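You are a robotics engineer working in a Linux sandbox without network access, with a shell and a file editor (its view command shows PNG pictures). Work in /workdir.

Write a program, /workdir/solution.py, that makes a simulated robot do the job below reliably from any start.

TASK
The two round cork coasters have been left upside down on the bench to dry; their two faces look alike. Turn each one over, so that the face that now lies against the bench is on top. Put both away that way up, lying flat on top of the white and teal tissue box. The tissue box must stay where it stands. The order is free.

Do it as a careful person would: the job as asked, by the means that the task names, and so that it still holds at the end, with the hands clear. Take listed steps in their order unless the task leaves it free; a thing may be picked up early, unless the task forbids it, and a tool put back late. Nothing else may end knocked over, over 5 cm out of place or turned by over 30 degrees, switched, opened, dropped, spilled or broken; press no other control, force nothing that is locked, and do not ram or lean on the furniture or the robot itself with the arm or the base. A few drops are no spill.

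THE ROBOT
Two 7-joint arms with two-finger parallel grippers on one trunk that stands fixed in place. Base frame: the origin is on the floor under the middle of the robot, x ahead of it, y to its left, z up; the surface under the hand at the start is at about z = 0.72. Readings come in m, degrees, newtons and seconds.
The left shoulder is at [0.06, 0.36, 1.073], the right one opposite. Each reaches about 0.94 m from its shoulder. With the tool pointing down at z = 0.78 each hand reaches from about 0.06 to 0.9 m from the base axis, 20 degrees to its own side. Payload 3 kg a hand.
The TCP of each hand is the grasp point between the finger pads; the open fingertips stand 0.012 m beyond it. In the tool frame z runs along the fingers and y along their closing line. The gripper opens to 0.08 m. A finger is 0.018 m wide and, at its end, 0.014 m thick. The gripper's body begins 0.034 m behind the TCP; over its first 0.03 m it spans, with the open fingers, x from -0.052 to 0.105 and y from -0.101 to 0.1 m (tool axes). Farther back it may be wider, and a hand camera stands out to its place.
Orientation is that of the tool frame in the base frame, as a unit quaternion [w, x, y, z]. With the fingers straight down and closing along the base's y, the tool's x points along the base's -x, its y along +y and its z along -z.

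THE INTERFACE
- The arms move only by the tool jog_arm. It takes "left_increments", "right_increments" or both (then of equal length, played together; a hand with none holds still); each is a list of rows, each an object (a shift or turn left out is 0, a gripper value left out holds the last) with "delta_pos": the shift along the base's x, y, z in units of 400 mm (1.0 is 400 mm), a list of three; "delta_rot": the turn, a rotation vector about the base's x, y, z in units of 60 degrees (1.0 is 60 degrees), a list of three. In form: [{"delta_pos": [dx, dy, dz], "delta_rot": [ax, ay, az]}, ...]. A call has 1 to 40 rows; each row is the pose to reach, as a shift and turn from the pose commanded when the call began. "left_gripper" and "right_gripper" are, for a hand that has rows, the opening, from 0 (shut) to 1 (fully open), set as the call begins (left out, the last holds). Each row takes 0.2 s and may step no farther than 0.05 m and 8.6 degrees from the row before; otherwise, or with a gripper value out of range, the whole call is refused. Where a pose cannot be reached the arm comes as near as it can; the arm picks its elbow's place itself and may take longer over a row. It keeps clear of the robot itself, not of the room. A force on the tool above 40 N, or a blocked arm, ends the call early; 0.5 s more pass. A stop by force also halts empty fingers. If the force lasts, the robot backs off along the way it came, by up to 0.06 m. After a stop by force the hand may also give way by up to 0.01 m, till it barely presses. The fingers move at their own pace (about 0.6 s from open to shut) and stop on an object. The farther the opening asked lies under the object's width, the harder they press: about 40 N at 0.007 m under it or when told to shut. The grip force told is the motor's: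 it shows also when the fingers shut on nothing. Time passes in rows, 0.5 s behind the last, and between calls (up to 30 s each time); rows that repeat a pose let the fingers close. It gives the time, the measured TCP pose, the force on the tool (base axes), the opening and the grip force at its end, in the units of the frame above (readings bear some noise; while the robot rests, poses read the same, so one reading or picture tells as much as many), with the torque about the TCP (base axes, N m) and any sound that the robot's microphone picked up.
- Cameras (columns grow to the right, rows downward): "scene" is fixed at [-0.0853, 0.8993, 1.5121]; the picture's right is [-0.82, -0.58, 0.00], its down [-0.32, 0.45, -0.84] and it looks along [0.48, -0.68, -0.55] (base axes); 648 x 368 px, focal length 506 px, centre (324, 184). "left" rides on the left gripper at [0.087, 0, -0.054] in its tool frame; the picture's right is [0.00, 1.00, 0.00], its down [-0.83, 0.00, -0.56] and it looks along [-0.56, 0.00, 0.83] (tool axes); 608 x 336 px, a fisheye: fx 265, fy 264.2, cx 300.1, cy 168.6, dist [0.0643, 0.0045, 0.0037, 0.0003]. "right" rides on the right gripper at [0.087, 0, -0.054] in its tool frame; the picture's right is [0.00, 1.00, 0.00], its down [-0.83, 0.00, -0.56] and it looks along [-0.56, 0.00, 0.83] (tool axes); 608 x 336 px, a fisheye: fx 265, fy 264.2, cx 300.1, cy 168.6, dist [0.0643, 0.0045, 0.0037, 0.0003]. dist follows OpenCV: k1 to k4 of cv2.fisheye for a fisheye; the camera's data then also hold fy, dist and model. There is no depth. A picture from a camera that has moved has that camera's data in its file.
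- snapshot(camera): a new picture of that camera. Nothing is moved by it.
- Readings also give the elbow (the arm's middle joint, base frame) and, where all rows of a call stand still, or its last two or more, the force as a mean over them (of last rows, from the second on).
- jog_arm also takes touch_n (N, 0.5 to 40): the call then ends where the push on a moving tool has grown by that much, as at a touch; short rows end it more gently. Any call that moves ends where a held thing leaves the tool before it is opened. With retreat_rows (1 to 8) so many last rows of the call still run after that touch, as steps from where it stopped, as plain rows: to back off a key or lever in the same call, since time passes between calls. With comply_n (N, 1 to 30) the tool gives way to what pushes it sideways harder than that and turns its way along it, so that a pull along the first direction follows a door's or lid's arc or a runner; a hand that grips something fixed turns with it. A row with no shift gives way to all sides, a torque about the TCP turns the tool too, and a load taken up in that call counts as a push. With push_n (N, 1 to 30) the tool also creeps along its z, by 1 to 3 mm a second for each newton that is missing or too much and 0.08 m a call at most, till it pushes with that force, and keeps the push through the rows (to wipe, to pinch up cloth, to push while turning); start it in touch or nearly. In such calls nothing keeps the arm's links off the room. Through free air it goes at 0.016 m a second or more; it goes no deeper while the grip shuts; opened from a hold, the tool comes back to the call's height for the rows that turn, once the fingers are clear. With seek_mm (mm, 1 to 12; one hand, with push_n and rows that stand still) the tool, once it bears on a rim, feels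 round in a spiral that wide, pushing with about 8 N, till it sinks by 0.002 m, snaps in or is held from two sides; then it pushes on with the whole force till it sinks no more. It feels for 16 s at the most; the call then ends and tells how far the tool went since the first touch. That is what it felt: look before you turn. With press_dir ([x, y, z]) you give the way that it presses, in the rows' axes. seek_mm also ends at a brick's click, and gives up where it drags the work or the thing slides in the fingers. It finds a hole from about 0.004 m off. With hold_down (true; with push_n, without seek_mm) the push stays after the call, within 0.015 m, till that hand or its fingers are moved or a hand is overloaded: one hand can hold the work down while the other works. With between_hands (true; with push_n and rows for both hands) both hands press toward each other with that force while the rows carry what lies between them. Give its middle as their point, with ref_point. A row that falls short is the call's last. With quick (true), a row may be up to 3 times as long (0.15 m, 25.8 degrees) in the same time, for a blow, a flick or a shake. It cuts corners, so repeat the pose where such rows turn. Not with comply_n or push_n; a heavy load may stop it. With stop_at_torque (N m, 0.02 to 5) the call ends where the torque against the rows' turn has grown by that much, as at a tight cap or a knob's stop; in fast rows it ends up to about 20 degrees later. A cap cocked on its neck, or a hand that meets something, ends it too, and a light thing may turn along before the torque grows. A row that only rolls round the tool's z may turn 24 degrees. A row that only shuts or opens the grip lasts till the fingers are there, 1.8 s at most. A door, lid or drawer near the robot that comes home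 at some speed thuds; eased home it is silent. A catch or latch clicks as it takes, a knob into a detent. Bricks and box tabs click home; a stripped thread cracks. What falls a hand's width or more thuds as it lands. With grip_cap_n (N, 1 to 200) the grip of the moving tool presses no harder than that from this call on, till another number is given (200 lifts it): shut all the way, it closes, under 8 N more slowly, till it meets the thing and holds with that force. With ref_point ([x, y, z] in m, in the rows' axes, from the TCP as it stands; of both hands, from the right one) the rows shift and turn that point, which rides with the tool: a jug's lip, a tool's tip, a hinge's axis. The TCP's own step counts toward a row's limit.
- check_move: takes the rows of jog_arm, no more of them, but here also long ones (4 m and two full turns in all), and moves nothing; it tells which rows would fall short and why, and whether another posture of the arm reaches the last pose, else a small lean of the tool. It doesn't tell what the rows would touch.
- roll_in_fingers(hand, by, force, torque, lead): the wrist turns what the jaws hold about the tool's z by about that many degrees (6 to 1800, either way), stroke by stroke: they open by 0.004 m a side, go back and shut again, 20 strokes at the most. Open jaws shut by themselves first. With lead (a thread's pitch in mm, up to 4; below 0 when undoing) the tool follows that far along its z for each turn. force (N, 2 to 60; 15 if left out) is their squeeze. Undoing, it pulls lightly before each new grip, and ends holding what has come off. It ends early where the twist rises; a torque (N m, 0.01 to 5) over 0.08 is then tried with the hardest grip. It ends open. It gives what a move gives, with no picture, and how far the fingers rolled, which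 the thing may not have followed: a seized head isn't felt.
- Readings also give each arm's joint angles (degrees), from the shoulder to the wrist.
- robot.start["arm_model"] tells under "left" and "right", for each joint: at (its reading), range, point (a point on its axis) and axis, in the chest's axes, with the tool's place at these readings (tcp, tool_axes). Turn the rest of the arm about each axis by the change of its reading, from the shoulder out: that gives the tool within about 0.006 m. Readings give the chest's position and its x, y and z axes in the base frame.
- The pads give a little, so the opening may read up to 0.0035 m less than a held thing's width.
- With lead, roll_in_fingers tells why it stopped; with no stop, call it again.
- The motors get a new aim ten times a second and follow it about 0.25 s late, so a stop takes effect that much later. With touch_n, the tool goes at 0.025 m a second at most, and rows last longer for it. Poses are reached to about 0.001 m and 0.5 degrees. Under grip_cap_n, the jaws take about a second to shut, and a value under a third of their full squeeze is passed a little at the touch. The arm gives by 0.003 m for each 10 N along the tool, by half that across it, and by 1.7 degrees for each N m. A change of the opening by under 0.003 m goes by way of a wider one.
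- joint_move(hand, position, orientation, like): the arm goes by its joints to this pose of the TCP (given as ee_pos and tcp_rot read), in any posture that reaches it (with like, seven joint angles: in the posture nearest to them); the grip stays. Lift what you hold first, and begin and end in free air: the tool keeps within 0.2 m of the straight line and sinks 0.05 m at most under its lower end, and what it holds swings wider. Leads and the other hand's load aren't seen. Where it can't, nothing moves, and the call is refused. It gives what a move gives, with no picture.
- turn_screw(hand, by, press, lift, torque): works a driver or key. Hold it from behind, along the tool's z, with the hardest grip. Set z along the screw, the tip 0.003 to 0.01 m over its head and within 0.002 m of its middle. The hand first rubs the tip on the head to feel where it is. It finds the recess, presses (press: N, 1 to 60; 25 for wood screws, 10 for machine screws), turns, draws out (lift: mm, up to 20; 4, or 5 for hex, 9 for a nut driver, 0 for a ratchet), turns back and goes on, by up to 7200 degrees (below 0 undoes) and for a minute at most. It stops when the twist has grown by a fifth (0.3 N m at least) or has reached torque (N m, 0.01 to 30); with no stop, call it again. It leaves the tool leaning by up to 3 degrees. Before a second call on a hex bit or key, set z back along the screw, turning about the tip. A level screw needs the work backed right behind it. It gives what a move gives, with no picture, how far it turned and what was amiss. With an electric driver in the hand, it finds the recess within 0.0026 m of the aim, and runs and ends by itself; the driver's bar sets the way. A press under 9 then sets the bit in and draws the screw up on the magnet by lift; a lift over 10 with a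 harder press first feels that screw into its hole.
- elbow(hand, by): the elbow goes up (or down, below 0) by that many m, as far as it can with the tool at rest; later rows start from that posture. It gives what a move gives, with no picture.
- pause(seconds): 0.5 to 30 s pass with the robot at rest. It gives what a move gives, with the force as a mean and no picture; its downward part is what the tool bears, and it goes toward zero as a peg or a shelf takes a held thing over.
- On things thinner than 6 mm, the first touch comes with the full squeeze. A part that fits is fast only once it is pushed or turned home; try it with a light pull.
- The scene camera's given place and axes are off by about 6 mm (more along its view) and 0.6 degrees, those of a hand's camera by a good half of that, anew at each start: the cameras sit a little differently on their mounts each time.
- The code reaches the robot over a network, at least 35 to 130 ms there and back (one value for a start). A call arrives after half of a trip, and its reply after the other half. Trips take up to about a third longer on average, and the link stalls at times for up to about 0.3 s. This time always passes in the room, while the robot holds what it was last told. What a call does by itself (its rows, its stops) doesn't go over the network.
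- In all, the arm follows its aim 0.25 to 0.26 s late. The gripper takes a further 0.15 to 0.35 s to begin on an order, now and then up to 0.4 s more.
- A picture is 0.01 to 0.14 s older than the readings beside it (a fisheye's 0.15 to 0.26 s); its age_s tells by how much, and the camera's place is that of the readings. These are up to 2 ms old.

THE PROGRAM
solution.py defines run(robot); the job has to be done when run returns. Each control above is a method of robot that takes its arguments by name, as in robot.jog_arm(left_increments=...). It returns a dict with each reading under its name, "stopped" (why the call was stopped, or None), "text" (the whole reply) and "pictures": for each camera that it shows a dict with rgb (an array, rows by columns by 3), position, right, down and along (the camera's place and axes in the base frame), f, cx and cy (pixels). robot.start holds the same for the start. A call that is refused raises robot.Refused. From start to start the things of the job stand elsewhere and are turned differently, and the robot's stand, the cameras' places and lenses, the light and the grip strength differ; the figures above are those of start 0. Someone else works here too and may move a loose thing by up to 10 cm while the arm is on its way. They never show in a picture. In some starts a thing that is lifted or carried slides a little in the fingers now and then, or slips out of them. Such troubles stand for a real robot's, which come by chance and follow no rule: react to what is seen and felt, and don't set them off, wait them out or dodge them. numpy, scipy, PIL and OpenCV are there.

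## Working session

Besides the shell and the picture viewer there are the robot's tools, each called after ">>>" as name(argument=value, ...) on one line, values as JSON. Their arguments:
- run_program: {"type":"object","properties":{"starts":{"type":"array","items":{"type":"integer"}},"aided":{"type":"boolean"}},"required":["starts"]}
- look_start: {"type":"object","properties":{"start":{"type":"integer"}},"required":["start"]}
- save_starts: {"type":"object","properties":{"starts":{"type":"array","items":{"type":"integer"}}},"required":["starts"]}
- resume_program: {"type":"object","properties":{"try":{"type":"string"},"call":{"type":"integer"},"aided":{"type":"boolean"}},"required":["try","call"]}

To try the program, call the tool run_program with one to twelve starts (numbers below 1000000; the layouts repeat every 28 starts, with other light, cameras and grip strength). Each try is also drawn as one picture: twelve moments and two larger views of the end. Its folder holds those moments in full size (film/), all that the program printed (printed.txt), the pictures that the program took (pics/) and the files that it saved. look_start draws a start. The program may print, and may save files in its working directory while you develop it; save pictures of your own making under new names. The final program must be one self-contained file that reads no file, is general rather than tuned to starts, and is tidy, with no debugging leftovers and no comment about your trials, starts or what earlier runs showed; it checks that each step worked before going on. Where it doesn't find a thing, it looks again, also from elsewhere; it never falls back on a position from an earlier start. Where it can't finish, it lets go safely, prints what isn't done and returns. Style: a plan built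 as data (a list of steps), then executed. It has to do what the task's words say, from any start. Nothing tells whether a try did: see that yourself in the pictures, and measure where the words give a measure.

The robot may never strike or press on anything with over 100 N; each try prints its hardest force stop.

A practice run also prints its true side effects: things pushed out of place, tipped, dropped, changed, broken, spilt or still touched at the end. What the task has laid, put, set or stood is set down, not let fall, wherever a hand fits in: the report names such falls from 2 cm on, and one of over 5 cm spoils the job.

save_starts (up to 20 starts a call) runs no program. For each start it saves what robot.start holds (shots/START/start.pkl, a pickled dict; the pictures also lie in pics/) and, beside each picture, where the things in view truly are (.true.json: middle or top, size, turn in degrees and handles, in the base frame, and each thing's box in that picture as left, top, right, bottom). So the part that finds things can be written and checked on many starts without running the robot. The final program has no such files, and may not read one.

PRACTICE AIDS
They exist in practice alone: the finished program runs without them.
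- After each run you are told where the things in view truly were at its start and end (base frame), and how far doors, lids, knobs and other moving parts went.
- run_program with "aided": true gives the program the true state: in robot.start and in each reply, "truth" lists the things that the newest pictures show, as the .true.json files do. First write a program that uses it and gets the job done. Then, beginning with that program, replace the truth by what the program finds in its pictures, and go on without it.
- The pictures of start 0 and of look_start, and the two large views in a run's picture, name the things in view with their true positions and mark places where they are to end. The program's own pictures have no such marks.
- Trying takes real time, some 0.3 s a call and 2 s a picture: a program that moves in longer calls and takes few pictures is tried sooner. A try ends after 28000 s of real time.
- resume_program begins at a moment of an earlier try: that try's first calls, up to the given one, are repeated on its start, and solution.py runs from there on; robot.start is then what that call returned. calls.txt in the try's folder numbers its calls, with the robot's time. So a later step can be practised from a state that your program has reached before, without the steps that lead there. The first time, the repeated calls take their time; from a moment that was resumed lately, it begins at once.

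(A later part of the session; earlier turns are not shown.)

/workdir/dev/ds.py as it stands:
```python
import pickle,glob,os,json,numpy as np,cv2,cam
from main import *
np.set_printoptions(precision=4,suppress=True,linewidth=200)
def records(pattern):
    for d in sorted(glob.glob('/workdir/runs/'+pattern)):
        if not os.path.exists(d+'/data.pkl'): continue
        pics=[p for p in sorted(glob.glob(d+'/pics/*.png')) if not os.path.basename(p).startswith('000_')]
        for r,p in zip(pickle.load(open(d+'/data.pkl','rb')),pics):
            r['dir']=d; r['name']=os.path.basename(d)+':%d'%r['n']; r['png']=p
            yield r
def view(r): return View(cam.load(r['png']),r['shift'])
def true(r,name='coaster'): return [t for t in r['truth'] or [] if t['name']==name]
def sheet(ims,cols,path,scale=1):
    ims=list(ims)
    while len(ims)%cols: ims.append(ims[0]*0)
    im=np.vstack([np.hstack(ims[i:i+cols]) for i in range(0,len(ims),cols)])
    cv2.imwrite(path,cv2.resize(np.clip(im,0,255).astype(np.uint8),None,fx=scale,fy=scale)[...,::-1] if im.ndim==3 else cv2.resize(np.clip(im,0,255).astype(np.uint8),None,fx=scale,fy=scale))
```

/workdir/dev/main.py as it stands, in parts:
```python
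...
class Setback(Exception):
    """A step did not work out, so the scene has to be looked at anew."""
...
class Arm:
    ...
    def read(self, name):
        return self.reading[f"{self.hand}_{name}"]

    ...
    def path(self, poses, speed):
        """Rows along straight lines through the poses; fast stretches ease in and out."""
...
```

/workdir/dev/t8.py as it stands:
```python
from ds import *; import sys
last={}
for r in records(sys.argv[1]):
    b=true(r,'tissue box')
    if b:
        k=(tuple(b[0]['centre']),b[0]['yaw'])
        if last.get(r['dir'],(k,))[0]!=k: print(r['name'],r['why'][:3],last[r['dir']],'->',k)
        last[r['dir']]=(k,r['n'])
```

```bash
cd /workdir/dev; cat > sm.py <<'E'
import sys,glob,re,os,ast,numpy as np
for d in sorted(glob.glob('/workdir/runs/'+sys.argv[1])):
    if not os.path.exists(d+'/log.txt'): continue
    L=open(d+'/log.txt').read().split('\n'); step=None; out=[]; last=None; prev=None
    sp=[];lk=[];hm=[];cf=[]
    for l in L:
        if ' STEP ' in l: step=l.split('STEP ')[1].split()[0]
        if '  truth ' in l: prev=last=l.split('truth ')[1]
        if 'SETBACK' in l: out.append(f"\n     {l[:12]} {step}: {l.split('Setback(')[-1][:75]} before {prev} after {l[l.rfind(') [')+2:]}")
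        m=re.search(r'same_print (\S+)',l); sp+= [float(m[1])] if m else []
        m=re.search(r'likeness (\S+)',l); lk+= [float(m[1])] if m else []
        if 'held_middle' in l:
            n=[float(x) for x in re.findall(r'-?\d+\.\d*(?:e-?\d+)?',l.split('held_middle')[1].split('cpu')[0])]
            hm.append(tuple(int(round(x*1000)) for x in ([n[0],n[3],n[5]] if len(n)>3 else n[:1])))
        m=re.search(r'confirm .* sh (\S+) err \[ *(\S+) +(\S+?) *\]',l)
        if m: cf.append((float(m[1]),np.hypot(float(m[2]),float(m[3]))))
    print(os.path.basename(d),'tilts',re.findall(r'\], (\d+)\)',last or ''),'print',sp,'like',max([x for x in lk if x<0.5],default=None),min([x for x in lk if x>=0.5],default=None),'held',hm,'confirm',*( (min(c[0] for c in cf),round(max(c[1] for c in cf),1)) if cf else ()),*out)
E
python sm.py '018*'; python t8.py '018*'; python t8.py '015*'
```

```text
018_start29 tilts ['0', '0'] print [0.94, 0.92] like 0.18 None held [(-1, 1, 34), (-1, 1, 35)] confirm 0.62 3.6 
     [115  293.4] turn_over: 'the left arm was stopped (stopped in row 3 (left hand): the held thing lef before [([0.537, -0.009, 0.817], 160), ([0.568, 0.463, 0.795], 0)] after [([0.542, -0.047, 0.723], 0), ([0.568, 0.463, 0.795], 0)]
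018_start30 tilts ['0', '0'] print [0.92, 0.91] like 0.17 None held [(-1, 1, 35), (-2, 0, 34)] confirm 0.56 5.1
018_start31 tilts ['0', '0'] print [0.94, 0.93] like 0.15 None held [(-2, -1, 35), (-2, -1, 33)] confirm 0.66 1.6
018_start32 tilts ['0', '0'] print [0.74, 0.84] like 0.17 None held [(3, 1, 35), (2, 1, 34)] confirm 0.66 7.5
018_start33 tilts ['0', '0'] print [0.94, 0.95] like 0.17 None held [(-1, 0, 33), (0, 0, 34)] confirm 0.62 1.7
018_start35 tilts ['0', '0'] print [0.92, 0.9] like 0.16 None held [(-2, 0, 34), (-2, 1, 34)] confirm 0.61 4.1
018_start43 tilts ['0', '0'] print [0.89, 0.91] like 0.18 0.98 held [(4, -1, 47), (1, -1, 35)] confirm 0.61 3.7 
     [113  278.0] turn_over: 'the left arm was stopped (stopped in row 12 (left hand): the held thing le before [([0.537, -0.009, 0.818], 160), ([0.599, 0.399, 0.795], 0)] after [([0.524, 0.046, 0.723], 180), ([0.599, 0.399, 0.795], 0)]
018_start44 tilts ['0', '0'] print [0.97, 0.91] like 0.14 0.97 held [(-2, 0, 34), (-1, 0, 33)] confirm 0.64 2.1 
     [ 33   72.0] bring_near_ledge: 'a coaster has been moved') [([0.637, -0.009, 0.723], 180), ([0.708, -0.111 before [([0.637, -0.009, 0.723], 180), ([0.632, -0.13, 0.723], 180)] after [([0.637, -0.009, 0.723], 180), ([0.708, -0.111, 0.723], 180)]
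018_start45 tilts ['0', '0'] print [0.96, 0.94] like 0.19 0.96 held [(1, -1, 36), (1, 0, 37)] confirm 0.66 8.6 
     [ 60  145.1] turn_over: 'the left arm was stopped (stopped in row 13 (left hand): the held thing le before [([0.637, -0.009, 0.723], 180), ([0.536, -0.131, 0.818], 160)] after [([0.637, -0.009, 0.723], 180), ([0.528, -0.105, 0.723], 180)]
018_start46 tilts ['0', '0'] print [0.89, 0.89] like 0.17 0.98 held [(-1, 0, 33), (-2, -2, 33)] confirm 0.64 3.6 
     [ 61  148.6] turn_over: 'the left arm was stopped (stopped in row 1 (left hand): the held thing lef before [([0.687, -0.009, 0.723], 180), ([0.586, -0.131, 0.818], 160)] after [([0.687, -0.009, 0.723], 180), ([0.569, -0.169, 0.723], 0)]
018_start48 tilts ['0', '0'] print [0.76, 0.86] like 0.19 0.98 held [(0, 1, 34), (0, 0, 35)] confirm 0.67 3.7 
     [ 33   74.3] bring_near_ledge: 'a coaster has been moved') [([0.687, 0.041, 0.723], 180), ([0.649, -0.121, before [([0.687, 0.041, 0.723], 180), ([0.682, -0.08, 0.723], 180)] after [([0.687, 0.041, 0.723], 180), ([0.649, -0.121, 0.723], 180)]
018_start54 tilts ['0', '0'] print [0.88, 0.85] like 0.18 None held [(0, 1, 33), (0, 1, 34)] confirm 0.62 6.7
```

```bash
cd /workdir; wc -l dev/main.py; sed -n 1,330p dev/main.py
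```

```text
983 dev/main.py
"""Turn two cork coasters over and lay them side by side on the tissue box.

A coaster is too wide for the jaws and too thin to be picked off the bench. So it is slid out
over the bench's front edge, pinched from the side, rolled over by the wrist, laid on the
box's edge and slid home. Each round looks at the scene, builds a list of the steps that are
still needed and runs it; a step that fails its check starts the next round.

Lengths are in m and angles in degrees. A heading is an angle about the base's z axis.
"""
from dataclasses import dataclass
from itertools import permutations, product

import cv2
import numpy as np
from scipy.optimize import least_squares
from scipy.spatial.transform import Rotation

# The things of the job.
RADIUS, THICK = 0.05, 0.006
BOX_SIZE, BOX_HEIGHT = np.array([0.232, 0.118]), 0.072
FIELD, FIELD_SHIFT = np.array([0.23, 0.0946]), 0.005    # the white field on the box's top
NOMINAL_BENCH = 0.72

# The robot.
CAMERA = np.array([0.087, 0, -0.054])                   # in the tool frame
FINGERTIP, JAW_SPAN = 0.012, 0.08
TWIST_RANGE = {"left": (-190, 100), "right": (-100, 190)}
PARKING = {"left": (0.58, 0.46), "right": (0.58, -0.46)}
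PARKED_JOINTS = [-11, 15, 0, 103, 0, 88, -11]           # elbow up, wrist unwound
WRIST_RANGE = (0.32, 0.70)                              # handy for a leaning wrist, from its shoulder
CROSSING = (0.55, 0.08)                                 # keeps the leaning left wrist off its shoulder
ROW_TIME = 0.2

# The way of working.
ROUNDS = 12
SLOT_OFFSET = 0.056                                     # from the box's middle, along its length
PINCH_DEPTH, LAID_DEPTH = 0.016, 0.019                  # a coaster's middle, inside a ledge
DRAG = 0.007                                            # how far the opening fingers draw it back
PINCH_LANES = np.arange(-0.19, -0.005, 0.005)           # the y at which the left hand can pinch
SIDE_LEAN = 70                                          # of a hand that pinches, from straight down
HELD = (0, 0, 0.033)                                    # a freshly pinched coaster's middle, tool frame
SKIM = 0.002                                            # between pushing fingertips and the surface
RUN_UP = 0.010                                          # between them and the rim as they come down
# Viewpoints for a search: hand, the camera's xy, its height over the bench, the tool's lean back.
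BOX_VIEWS = [("left", (0.53, 0.32), 0.40, 26), ("left", (0.58, 0.15), 0.40, 12),
             ("left", (0.55, 0.50), 0.40, 20)]
EDGE_VIEWS = [("right", (0.53, -0.15), 0.36, 30), ("right", (0.56, -0.28), 0.30, 34)]
BENCH_VIEWS = [("right", (0.55, -0.10), 0.34, 15), ("right", (0.45, -0.10), 0.34, 25),
               ("right", (0.55, -0.40), 0.34, 12), ("left", (0.50, 0.12), 0.36, 22),
               ("left", (0.62, 0.20), 0.36, 5), ("left", (0.52, 0.48), 0.36, 20)]


class Setback(Exception):
    """A step did not work out, so the scene has to be looked at anew."""


# ---------------------------------------------------------------------------------- geometry

def unit(heading):
    return np.stack([np.cos(np.radians(heading)), np.sin(np.radians(heading))], axis=-1)


def heading_of(vector):
    return np.degrees(np.arctan2(vector[1], vector[0]))


def frame(heading):
    return unit(np.array([heading, heading + 90]))


def distance(a, b):
    return np.linalg.norm(np.subtract(a, b), axis=-1)


def lattice(middle, half, step):
    halves = np.broadcast_to(half, 2)
    xs, ys = (m + np.arange(-h, h + step / 2, step) for m, h in zip(middle, halves))
    return np.dstack(np.meshgrid(xs, ys, indexing="ij"))


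def make_pose(point, yaw, lean=0, toward=0, of=(0, 0, 0)):
    """The pose [x, y, z, yaw, lean_x, lean_y] that puts the tool's point `of` at `point`.

    The tool points down, is twisted by yaw, and then leans its tip toward a heading. Yaw is
    not wrapped, so a straight line between two poses also says which way the wrist winds.
    """
    pose = np.array([*point, yaw, *(lean * unit(toward))], float)
    pose[:3] -= attitude(pose).apply(of)
    return pose


def attitude(pose):
    swing = Rotation.from_rotvec([pose[5], -pose[4], 0], degrees=True)
    return swing * Rotation.from_euler("yz", [180, pose[3]], degrees=True)


def side_pose(point, heading, camera_left=True, of=(0, 0, 0)):
    """A pose with one finger above the other, pointing along a heading and a little down."""
    return make_pose(point, heading - (90 if camera_left else 270), SIDE_LEAN, heading, of)


def shifted(pose, xy=(0, 0), z=0):
    return pose + [*xy, z, 0, 0, 0]


def is_sideways(pose):
    return np.hypot(*pose[4:]) > 35


def block(*spans):
    return np.array(list(product(*(np.linspace(a, b, int((b - a) / 0.018) + 2) for a, b in spans))))


def fingers(opening):
    inner = opening * JAW_SPAN / 2
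    one = np.vstack([block((-0.009, 0.009), (inner, inner + 0.014), (-0.008, FINGERTIP)),
                     block((-0.012, 0.012), (inner, inner + 0.028), (-0.034, -0.022))])
    return np.vstack([one, one * [1, -1, 1]])


HAND_BODY = np.vstack([block((-0.025, 0.025), (-0.103, 0.103), (-0.085, -0.034)),
                       block((-0.053, 0.108), (-0.022, 0.022), (-0.075, -0.040))])


def swept(points, start, end):
    """Where points of the tool get to as it shifts from one pose to another."""
    way = np.linspace(start[:3], end[:3], int(distance(start[:3], end[:3]) / 0.015) + 2)
    return (way[:, None] + attitude(start).apply(points)).reshape(-1, 3)


@dataclass
class Ledge:
    """An edge that a coaster can overhang, and the heading at which the hand comes to it."""
    point: np.ndarray
    inward: float
    z: float
    approach: float

    def depth(self, xy):
        return (xy - self.point) @ unit(self.inward)

    def spot(self, near, depth):
        return near + (depth - self.depth(near)) * unit(self.inward)

    def skew(self):
        return abs(self.approach - self.inward)

    def finger_room(self):
        """How far outside the TCP has to stay for the lower finger to pass."""
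        return 0.0045 + 0.009 * np.sin(np.radians(self.skew()))


@dataclass
class Box:
    xy: np.ndarray
    yaw: float
    top: float

    def outside(self, xy):
        """How far points lie outside the outline (negative inside)."""
        beyond = np.abs((xy - self.xy) @ frame(self.yaw).T) - BOX_SIZE / 2
        return np.linalg.norm(np.maximum(beyond, 0), axis=-1) + np.minimum(beyond.max(-1), 0)

    def clearance(self, points):
        return np.maximum(self.outside(points[:, :2]), points[:, 2] - self.top).min()

    def slots(self):
        return [self.xy + side * SLOT_OFFSET * unit(self.yaw) for side in (1, -1)]

    def ledge(self, heading, skew):
        """The side of the top that faces most nearly against a heading."""
        quarters = round((heading - self.yaw) / 90)
        inward = self.yaw + 90 * quarters
        return Ledge(self.xy - BOX_SIZE[quarters % 2] / 2 * unit(inward), inward, self.top, inward + skew)


@dataclass(eq=False)
class Coaster:
    xy: np.ndarray
    on_box: bool
    turned: bool = False


@dataclass
class Push:
    """One straight push at a coaster's rim, from the pose where the fingers come down."""
    hand: str
    opening: float
    start: np.ndarray
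    end: np.ndarray
    goal: np.ndarray


# ------------------------------------------------------------------------------------ seeing

class View:
    """A hand camera's picture, read at points of the room."""

    def __init__(self, picture, shift):
        self.picture = picture
        self.axes = np.array([picture[k] for k in ("right", "down", "along")], float)
        self.place = np.array(picture["position"], float) + shift @ self.axes
        self.rgb = np.asarray(picture["rgb"], np.float32)

    def sample_at(self, points):
        """The colours at a grid of points, and which of the points are in the picture."""
        pic = self.picture
        q = (points - self.place) @ self.axes.T
        off_axis = np.maximum(np.hypot(q[..., 0], q[..., 1]), 1e-9)
        angle = np.arctan2(off_axis, q[..., 2])
        spread = angle * np.polyval([*pic["dist"][::-1], 1.0], angle ** 2) / off_axis
        u = (pic["cx"] + pic["f"] * q[..., 0] * spread).astype(np.float32)
        v = (pic["cy"] + pic["fy"] * q[..., 1] * spread).astype(np.float32)
        rows, cols = self.rgb.shape[:2]
        seen = (angle < 1.08) & (u > 1) & (u < cols - 2) & (v > 1) & (v < rows - 2)
        return cv2.remap(self.rgb, u, v, cv2.INTER_LINEAR), seen

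    def sample(self, xy, z):
        return self.sample_at(np.dstack([xy, np.broadcast_to(z, xy.shape[:2])]))


@dataclass
class Sighting:
    """A fitted outline: its scale against the true size, and the share of it that was seen."""
    xy: np.ndarray
    scale: float
    share: float
    yaw: float = 0.0


def warmth(rgb):
    return np.log((rgb[..., 0] + 4) / (rgb[..., 2] + 4))


def tealness(rgb):
    return np.log((np.minimum(rgb[..., 1], 1.1 * rgb[..., 2]) + 6) / (rgb[..., 0] + 6))


def rise(image, axis, gap):
    return np.roll(image, -gap, axis) - np.roll(image, gap, axis)


def fit_disc(view, middle, z):
    """Fit a circle to the rim of a coaster whose top is near `middle` at height z."""
    rays, radius = unit(np.arange(0, 360, 4)), RADIUS
    for reach in (0.018, 0.009):
        radii = radius + np.arange(-reach, reach, 0.0004)
        side_shows = rays @ (view.place[:2] - middle) > RADIUS
        rgb, seen = view.sample(middle + rays[:, None] * radii[:, None], z - THICK * side_shows[:, None])
        tone = cv2.blur(rgb[..., 0] - rgb[..., 2], (10, 1)) / (rgb[:, :5, 0].mean(1, keepdims=True) + 4)
        fall = tone[:, :-10] - tone[:, 10:]
        good = seen.all(1) & (fall.max(1) > 0.1)
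        if good.sum() < 25:
            return None
        rim = (middle + rays * (radii[fall.argmax(1) + 5, None] - 0.0002))[good]
        fit = least_squares(lambda c: np.append(distance(rim, c[:2]) - c[2], 0.3 * (c[2] - RADIUS)),
                            [*middle, radius], loss="cauchy", f_scale=0.001)
        middle, radius = fit.x[:2], fit.x[2]
    return Sighting(middle, radius / RADIUS, np.sum(np.abs(fit.fun[:-1]) < 0.0015) / len(rays))


def find_discs(view, z, middle, half):
    """All coasters in an area that have their top at height z."""
    step = 0.002
    xy = lattice(middle, half, step)
    rgb, seen = view.sample(xy, z)
    if not seen.any():
        return []
    tone = warmth(cv2.GaussianBlur(rgb, (0, 0), 1))
    cork = (seen & (tone > np.percentile(tone[seen], 40) + 0.27)).astype(np.float32)
    radii = distance(lattice((0, 0), RADIUS + 0.014, step), 0)
    inner, outer = radii < RADIUS - 0.003, (radii > RADIUS + 0.004) & (radii < RADIUS + 0.014)
    kernel = inner / inner.sum() - 0.7 * outer / outer.sum()
    score = cv2.filter2D(cork, -1, kernel, borderType=cv2.BORDER_CONSTANT)
    found = []
    while score.max() > 0.4:
        peak = xy[np.unravel_index(score.argmax(), score.shape)]
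        score[distance(xy, peak) < 0.025] = 0
        disc = fit_disc(view, peak, z)
        if disc and abs(disc.scale - 1) < 0.08 and disc.share > 0.45:
            if all(distance(disc.xy, other.xy) > 0.012 for other in found):
                found.append(disc)
    return sorted(found, key=lambda disc: -disc.share)


def grain(view, middle, z):
    """The cork's fine pattern, which tells one face of a coaster from the other."""
    rgb, _ = view.sample(lattice(middle, 0.042, 0.0005), z)
    grey = np.log(rgb.mean(2) + 3)
    return cv2.GaussianBlur(grey, (0, 0), 1.5) - cv2.GaussianBlur(grey, (0, 0), 5)


def likeness(a, b):
    """The best correlation of two grains over all turns and small shifts."""
    centre = (len(a) / 2, len(a) / 2)
    turned = (cv2.warpAffine(a, cv2.getRotationMatrix2D(centre, angle, 1), a.shape) for angle in range(0, 360, 2))
    return max(cv2.matchTemplate(b[16:-16, 16:-16], t[26:-26, 26:-26], cv2.TM_CCOEFF_NORMED).max() for t in turned)


def find_teal(view, z, middle, half):
    """The middle of the largest crowd of teal in an area, or None."""
    xy = lattice(middle, half, 0.003)
    rgb, seen = view.sample(xy, z)
    tone = tealness(rgb)
    bright = seen & (rgb[..., 0] >= np.percentile(rgb[..., 0][seen], 90))
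    teal = seen & (tone > np.median(tone[bright]) + 0.3)
    crowd = cv2.blur(teal.astype(np.float32), (50, 50))
    if crowd.max() < 0.03:
        return None
    peak = xy[np.unravel_index(crowd.argmax(), crowd.shape)]
    return np.percentile(xy[teal & (distance(xy, peak) < 0.2)], (2, 98), axis=0).mean(0)


def fit_box(view, z, near):
    """Find the box's top by the white field on it: first on a grid, then along its border."""
    step = 0.003
    local = lattice((0, 0), 0.2, step)
    along, across = np.round(FIELD / step / 2).astype(int)
    tries = []
    for yaw in range(0, 180, 2):
        xy = near + local @ frame(yaw)
        rgb, seen = view.sample(xy, z)
        white = np.log(rgb[..., 0] + 8)
        ends = cv2.blur(np.clip(rise(white, 0, 1), -0.5, 0.5) * seen, (2 * across, 1))
        sides = cv2.blur(np.clip(rise(white, 1, 1), -0.5, 0.5) * seen, (1, 2 * along))
        score = (np.roll(ends, along, 0) - np.roll(ends, -along, 0)
                 + np.roll(sides, across, 1) - np.roll(sides, -across, 1))
        tries.append((score.max(), yaw, xy[np.unravel_index(score.argmax(), score.shape)].copy()))
    _, yaw, middle = max(tries)
```

```bash
cd /workdir; sed -n 330,660p dev/main.py
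```

```text
    normals = np.repeat([(1, 0), (-1, 0), (0, 1), (0, -1)], 30, axis=0)
    border = (normals + normals[:, ::-1] * np.tile(np.linspace(-0.9, 0.9, 30), 4)[:, None]) * FIELD / 2
    outward = np.arange(-0.008, 0.008, 0.0004)
    rgb, seen = view.sample(middle + (border[:, None] + normals[:, None] * outward[:, None]) @ frame(yaw), z)
    red = cv2.blur(rgb[..., 0], (3, 1))
    fall = (red[:, :-6] - red[:, 6:]) / (red.max(1, keepdims=True) + 4)
    good = seen.all(1) & (fall.max(1) > 0.15)
    points = middle + (border + normals * outward[fall.argmax(1) + 3, None]) @ frame(yaw)

    def misfit(p):
        off = (((points - p[:2]) @ frame(p[2]).T - border * p[3]) * normals).sum(1)
        return np.append(off[good], 0.05 * (p[3] - 1))

    fit = least_squares(misfit, [*middle, yaw, 1.0], loss="cauchy", f_scale=0.0007, x_scale=[1, 1, 500, 10])
    middle, yaw, scale = fit.x[:2], fit.x[2], fit.x[3]
    band = lattice((0, FIELD[1] / 2 + 0.009), (0.1, 0.003), 0.002)
    teal = [np.median(tealness(view.sample(middle + side * band @ frame(yaw), z)[0])) for side in (1, -1)]
    middle = middle + np.sign(teal[0] - teal[1]) * FIELD_SHIFT * unit(yaw + 90)
    return Sighting(middle, scale, np.sum(np.abs(fit.fun[:-1]) < 0.0015) / len(border), yaw)


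def find_edge(view, z, middle, half):
    """The bench's front edge in an area: the innermost long, straight step in colour."""
    local = lattice((0, 0), half, 0.001)
    tries = []
    for yaw in np.arange(-6, 6.1, 0.5):
        xy = middle + local @ frame(yaw)
        rgb, seen = view.sample(xy, z)
        step = np.linalg.norm(rise(np.log(cv2.blur(rgb, (5, 1)) + 8), 0, 2), axis=2)
        score = np.percentile(step * (seen & np.roll(seen, 2, 0) & np.roll(seen, -2, 0)), 40, axis=1)
        score[:2] = score[-2:] = 0
        tries.append((score.max(), yaw, score, xy.mean(1)))
    top, yaw, score, points = max(tries)
    if top <= 2.5 * np.median(score):
        return None
    last = np.flatnonzero(score > 0.5 * top)[-1]
    rows = np.arange(max(last - 5, 0), min(last + 2, len(score)))
    return Ledge(points[rows[score[rows].argmax()]], yaw, z, yaw)


def same_print(first, second, box):
    """How well the lettering on the box's top agrees between two pictures, stripes left out."""
    xy = box.xy + lattice((0, 0), BOX_SIZE / 2 - 0.004, 0.001) @ frame(box.yaw)
    rays = (np.dstack([xy, np.full(xy.shape[:2], box.top)]) - second.place) @ second.axes.T
    behind_fingers = (rays[..., 1] > 0.24 * rays[..., 2]) & (np.abs(rays[..., 0]) < 0.55 * rays[..., 2])

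    def agreement(second_z):
        usable, tones = (distance(xy, second.place[:2]) < 0.2) & ~behind_fingers, []
        for view, z in ((first, box.top), (second, second_z)):
            rgb, seen = view.sample(xy, z)
            cork = warmth(rgb) > np.median(warmth(rgb)[seen]) + 0.3
            usable &= seen & ~cv2.dilate(cork.astype(np.uint8), np.ones((7, 7))).astype(bool)
            tones.append(cv2.GaussianBlur(tealness(rgb), (0, 0), 3))
        letters = [(tone - (tone * usable).sum(0) / np.maximum(usable.sum(0), 1))[usable] for tone in tones]
        return np.corrcoef(letters)[0, 1] if usable.sum() > 1000 else 0

    return max(agreement(box.top + off) for off in np.linspace(-0.004, 0.004, 9))


def held_middle(view, pose):
    """The held coaster's middle in the tool frame, allowing for a sideways slide in the fingers.

    The hand's camera lies in the coaster's plane and sees it as a bar. The ray to the bar's
    far end is a tangent to the rim.
    """
    turn = attitude(pose)
    camera = turn.inv().apply(view.place - pose[:3]) * [1, 0, 1]
    bearings = np.radians(np.arange(0, 68, 0.2))
    rays = np.stack([-np.sin(bearings), 0 * bearings, np.cos(bearings)], axis=1)
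    points = camera + 0.1 * rays[:, None] + np.linspace(-0.001, 0.001, 5)[:, None] * [0, 1, 0]
    rgb, _ = view.sample_at(pose[:3] + points @ turn.as_matrix().T)
    tone = cv2.blur(warmth(rgb.mean(1, keepdims=True)), (1, 3))[:, 0]
    off_bar = tone < np.percentile(tone[bearings > np.radians(40)], 70) - 0.3
    end = bearings[off_bar & (bearings < np.radians(46))].max(initial=0)
    x = camera[0] - (RADIUS + (HELD[2] - camera[2]) * np.sin(end)) / np.cos(end)
    return np.add(HELD, (np.clip(x, -RADIUS, 0.02), 0, 0))


# ------------------------------------------------------------------------------------ moving

class Arm:
    """One arm with its gripper and camera."""

    def __init__(self, robot, hand):
        self.robot, self.hand, self.reading = robot, hand, robot.start
        self.shoulder = np.add(robot.start["chest position"], robot.start["arm_model"][hand]["point"][0])
        self.aim = self.measured(0)
        self.camera_shift = np.zeros(3)
        self.calibrated = False

    def read(self, name):
        return self.reading[f"{self.hand}_{name}"]

    def measured(self, near_yaw):
        turn = Rotation.from_quat(np.roll(self.read("tcp_rot"), -1))
        tip = turn.apply([0, 0, 1])
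        pose = make_pose(self.read("ee_pos"), near_yaw, np.degrees(np.arccos(np.clip(-tip[2], -1, 1))), heading_of(tip))
        pose[3] -= (attitude(pose).inv() * turn).as_rotvec(degrees=True)[2]
        return pose

    def bearing(self, xy):
        return heading_of(xy[:2] - self.shoulder[:2])

    def reaches(self, pose):
        """Whether a pose with the tool roughly down is within the arm's length and twist."""
        tip = attitude(pose).apply([0, 0, 1])
        flange = pose[:3] - 0.207 * tip - self.shoulder
        along = flange @ tip
        low, high = TWIST_RANGE[self.hand]
        return (np.hypot(along, distance(flange, along * tip) - 0.088) < 0.69
                and low < pose[3] - self.bearing(pose) < high)

    def play(self, path, opening=None, touch=None):
        """Send poses as rows. Returns why the robot stopped early, or None."""
        options = {f"{self.hand}_gripper": opening, "touch_n": touch}
        options = {name: value for name, value in options.items() if value is not None}
        while path:
            rows = []
            for pose in path[:40]:
                turn = (attitude(pose) * attitude(self.aim).inv()).as_rotvec(degrees=True)
                if np.linalg.norm(turn) > 160:
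                    break
                rows.append({"delta_pos": ((pose - self.aim)[:3] / 0.4).tolist(), "delta_rot": (turn / 60).tolist()})
            self.reading = self.robot.jog_arm(**{f"{self.hand}_increments": rows}, **options)
            last, path = path[len(rows) - 1], path[len(rows):]
            stopped = self.reading["stopped"] or ("out of reach" if "out of reach" in self.reading["text"] else None)
            self.aim = self.measured((self.aim[3] + last[3]) / 2) if stopped else last
            if stopped:
                return stopped
        return None

    def path(self, poses, speed):
        """Rows along straight lines through the poses; fast stretches ease in and out."""
        path = []
        for a, b in zip([self.aim, *poses], poses):
            turn = abs(b[3] - a[3]) + distance(a[4:], b[4:])
            count = int(np.ceil(max(distance(a[:3], b[:3]) / speed, turn / 40) / ROW_TIME - 1e-6))
            steps = [0.3, 0.7, *[1] * (count - 1), 0.6, 0.3, 0.1] if count and speed > 0.05 else [1] * count
            path += [a + (b - a) * share for share in np.cumsum(steps) / max(sum(steps), 1)]
        return path + [poses[-1]] * 2

    def go(self, *poses, speed=0.2, opening=None, touch=None):
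        """Move through the poses and make sure that the last one is reached."""
        goal = poses[-1]
        for way, tolerance in ((poses, 0.005 if speed > 0.05 else 0.002), ([goal], 0.006)):
            stopped = self.play(self.path(way, speed), opening, touch)
            if stopped:
                raise Setback(f"the {self.hand} arm was stopped ({stopped})")
            now = self.measured(goal[3])
            if distance(now[:3], goal[:3]) < tolerance and distance(now[3:], goal[3:]) < 3:
                return
            self.aim = now
        raise Setback(f"the {self.hand} arm fell short of its pose")

    def attempt(self, *poses, speed=0.2):
        """Move through the poses as far as the arm gets."""
        self.play(self.path(poses, speed))

    def go_by_joints(self, pose, joints):
        """Go to a pose in the posture nearest to the joint angles; returns whether it got there."""
        try:
            self.reading = self.robot.joint_move(hand=self.hand, position=pose[:3].tolist(), like=joints,
                                                 orientation=np.roll(attitude(pose).as_quat(), 1).tolist())
        except self.robot.Refused:
            return False
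        now = self.measured(pose[3])
        arrived = not self.reading["stopped"] and distance(now[:3], pose[:3]) < 0.01
        self.aim = pose if arrived else now
        return arrived

    def feel(self, pose, speed, touch):
        """Move toward a pose; returns whether the tool touched something on the way."""
        return self.play(self.path([pose], speed), touch=touch) is not None

    def grip(self, opening):
        self.play([self.aim] * 5, opening)

    def holds_coaster(self):
        return 0.002 < self.read("grip_width") < 0.009

    def view(self):
        return View(self.robot.snapshot(camera=self.hand)["pictures"][self.hand], self.camera_shift)


# ----------------------------------------------------------------------------------- the job

class Job:
    """What is known of the scene, and the steps that a plan is made of."""

    def __init__(self, robot):
        self.arms = {hand: Arm(robot, hand) for hand in ("left", "right")}
        self.bench, self.bench_felt = NOMINAL_BENCH, False
        self.edge = self.box = self.box_view = self.pinched = None
        self.box_doubted = False
        self.coasters = []
        self.first_faces = []       # the grains that were on top at the start
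        self.bad_starts = []        # pushes that did not work are not tried again

    # ---- plans

    def survey_plan(self):
        plan = [(self.clear_hands,)]
        if self.edge is None:
            plan += [(self.find_bench_edge,)]
        if not self.bench_felt:
            plan += [(self.feel_bench,)]
        return plan + [(self.find_box,), (self.find_coasters,), (self.check_faces,)]

    def work_plan(self):
        """The steps that are still needed; none when every coaster in sight is put away."""
        plan = []
        for coaster, slot in self.assign_slots():
            if not (coaster.on_box and coaster.turned):
                plan += [(self.sight, coaster), (self.bring_near_ledge, coaster), (self.bring_over_ledge, coaster),
                         (self.pinch, coaster), (self.lift, coaster)]
                plan += [] if coaster.turned else [(self.turn_over, coaster)]
                plan += [(self.lay_on_box, coaster, slot)]
            elif distance(coaster.xy, slot) < 0.006:
                continue
            plan += [(self.sight, coaster), (self.slide, coaster, slot, 0.003)]
        return plan

    def assign_slots(self):
        """Pair coasters with their places on the box, so that the first leaves room for the second."""
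        order = sorted(self.coasters, key=lambda c: (not c.on_box, self.hemmed_in(c), not c.turned, c.xy[1]))

        def cost(slots):
            blocked = not all(c.on_box and c.turned for c in order) and distance(slots[0], self.landing(slots[1])) < 0.11
            return blocked + sum(distance(c.xy, slot) for c, slot in zip(order, slots) if c.on_box)

        return list(zip(order, min(permutations(self.box.slots()), key=cost)))

    # ---- places

    def surface(self, coaster):
        return self.bench + BOX_HEIGHT * coaster.on_box

    def ledge(self, on_box):
        """The bench's edge, or the side of the box that the left hand meets most squarely."""
        if not on_box:
            return self.edge
        arm = self.arms["left"]

        def strain(ledge):
            wrists = [ledge.spot(slot, 0) - 0.2 * unit(ledge.approach) for slot in self.box.slots()]
            off = np.abs(distance(wrists, arm.shoulder[:2]) - np.mean(WRIST_RANGE)).max()
            return off + 20 * max(0, off - np.ptp(WRIST_RANGE) / 2) + 0.01 * ledge.skew()

        headings = arm.bearing(self.box.xy) + np.array([45, 135])
        return min((self.box.ledge(*way) for way in product(headings, range(-21, 22, 3))), key=strain)

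    def landing(self, slot):
        return self.ledge(True).spot(slot + 0.15 * (slot - self.box.xy), LAID_DEPTH)

    def others(self, coaster):
        return [c for c in self.coasters if c is not coaster and c.on_box == coaster.on_box]

    def free_lane(self, coaster):
        """The nearest place at the bench's edge with room to pinch and roll a coaster."""
        def cost(y):
            way = np.array([self.edge.spot(np.array([self.edge.point[0], y]), d) for d in (0.016, 0.06, 0.11)])
            short = max(0, 0.15 - self.box.outside(way).min())
            short += sum(max(0, 0.115 - distance(way, c.xy).min()) for c in self.coasters
                         if c is not coaster and not c.on_box)
            return abs(y - coaster.xy[1]) + 20 * short
        return np.array([self.edge.point[0], min(PINCH_LANES, key=cost)])

    def waiting_place(self, coaster):
        return self.edge.spot(self.free_lane(coaster), np.clip(self.edge.depth(coaster.xy), 0.03, 0.11))

    def hemmed_in(self, coaster):
        return not coaster.on_box and self.choose_push(coaster, self.waiting_place(coaster)) is None

    # ---- getting about

    def safe_level(self, *poses):
        """The height at which the hand, held as in these poses, passes over the box."""
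        return self.bench + BOX_HEIGHT + (0.11 if any(map(is_sideways, poses)) else 0.045)

    def travel(self, arm, pose, opening=None):
        """Go to a pose over the top of everything on the bench."""
        level = self.safe_level(arm.aim, pose)
        up, over = (shifted(p, z=max(0, level - p[2])) for p in (arm.aim, pose))
        if is_sideways(up) != is_sideways(over) and abs(up[1] - over[1]) > 0.25:
            arm.go(up, make_pose((*CROSSING, self.bench + 0.24), -60), over, pose, opening=opening)
        else:
            arm.go(up, over, pose, opening=opening)

    def park(self, hand):
        arm, pose = self.arms[hand], make_pose((*PARKING[hand], self.bench + 0.32), 0, 25, 180)
        if not np.allclose(arm.aim, pose, atol=0.03):
            level = self.safe_level(arm.aim) + 0.08
            if arm.aim[2] < level - 0.01:
                arm.attempt(shifted(arm.aim, z=level - arm.aim[2]))
            if not arm.go_by_joints(pose, PARKED_JOINTS):
                self.travel(arm, pose)

    def use(self, hand):
        self.park("left" if hand == "right" else "right")
        return self.arms[hand]

    def look_from(self, hand, xy, height, back, yaw=0):
        """A picture from over a point, or from as near to it as the arm gets."""
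        arm = self.use(hand)
        pose = make_pose((*xy, self.bench + height), yaw, back, yaw + 180, of=CAMERA)
        for _ in range(40):
            if not arm.reaches(pose):
                pose = shifted(pose, -0.01 * unit(arm.bearing(pose)))
        if distance(arm.aim[:3], pose[:3]) > 0.008 or distance(arm.aim[3:], pose[3:]) > 3:
            self.travel(arm, pose, opening=1)
        return arm.view()

    def look_at_coaster(self, coaster, yaw=0):
        hand = "left" if coaster.on_box or coaster.xy[1] > 0.15 else "right"
        height = 0.2 + BOX_HEIGHT * coaster.on_box
        return self.look_from(hand, coaster.xy - 0.03 * unit(yaw), height, 20, yaw)

    def look_at_box(self, xy, yaw=0):
        return self.look_from("left", xy, BOX_HEIGHT + 0.3, 24, yaw)

    # ---- survey steps

    def find_bench_edge(self):
        for hand, xy, height, back in EDGE_VIEWS:
            view = self.look_from(hand, xy, height, back)
            self.edge = find_edge(view, self.bench, np.add(xy, (-0.09, 0)), (0.15, 0.15))
            if self.edge:
                return
        raise Setback("the bench's edge is not in sight")
```

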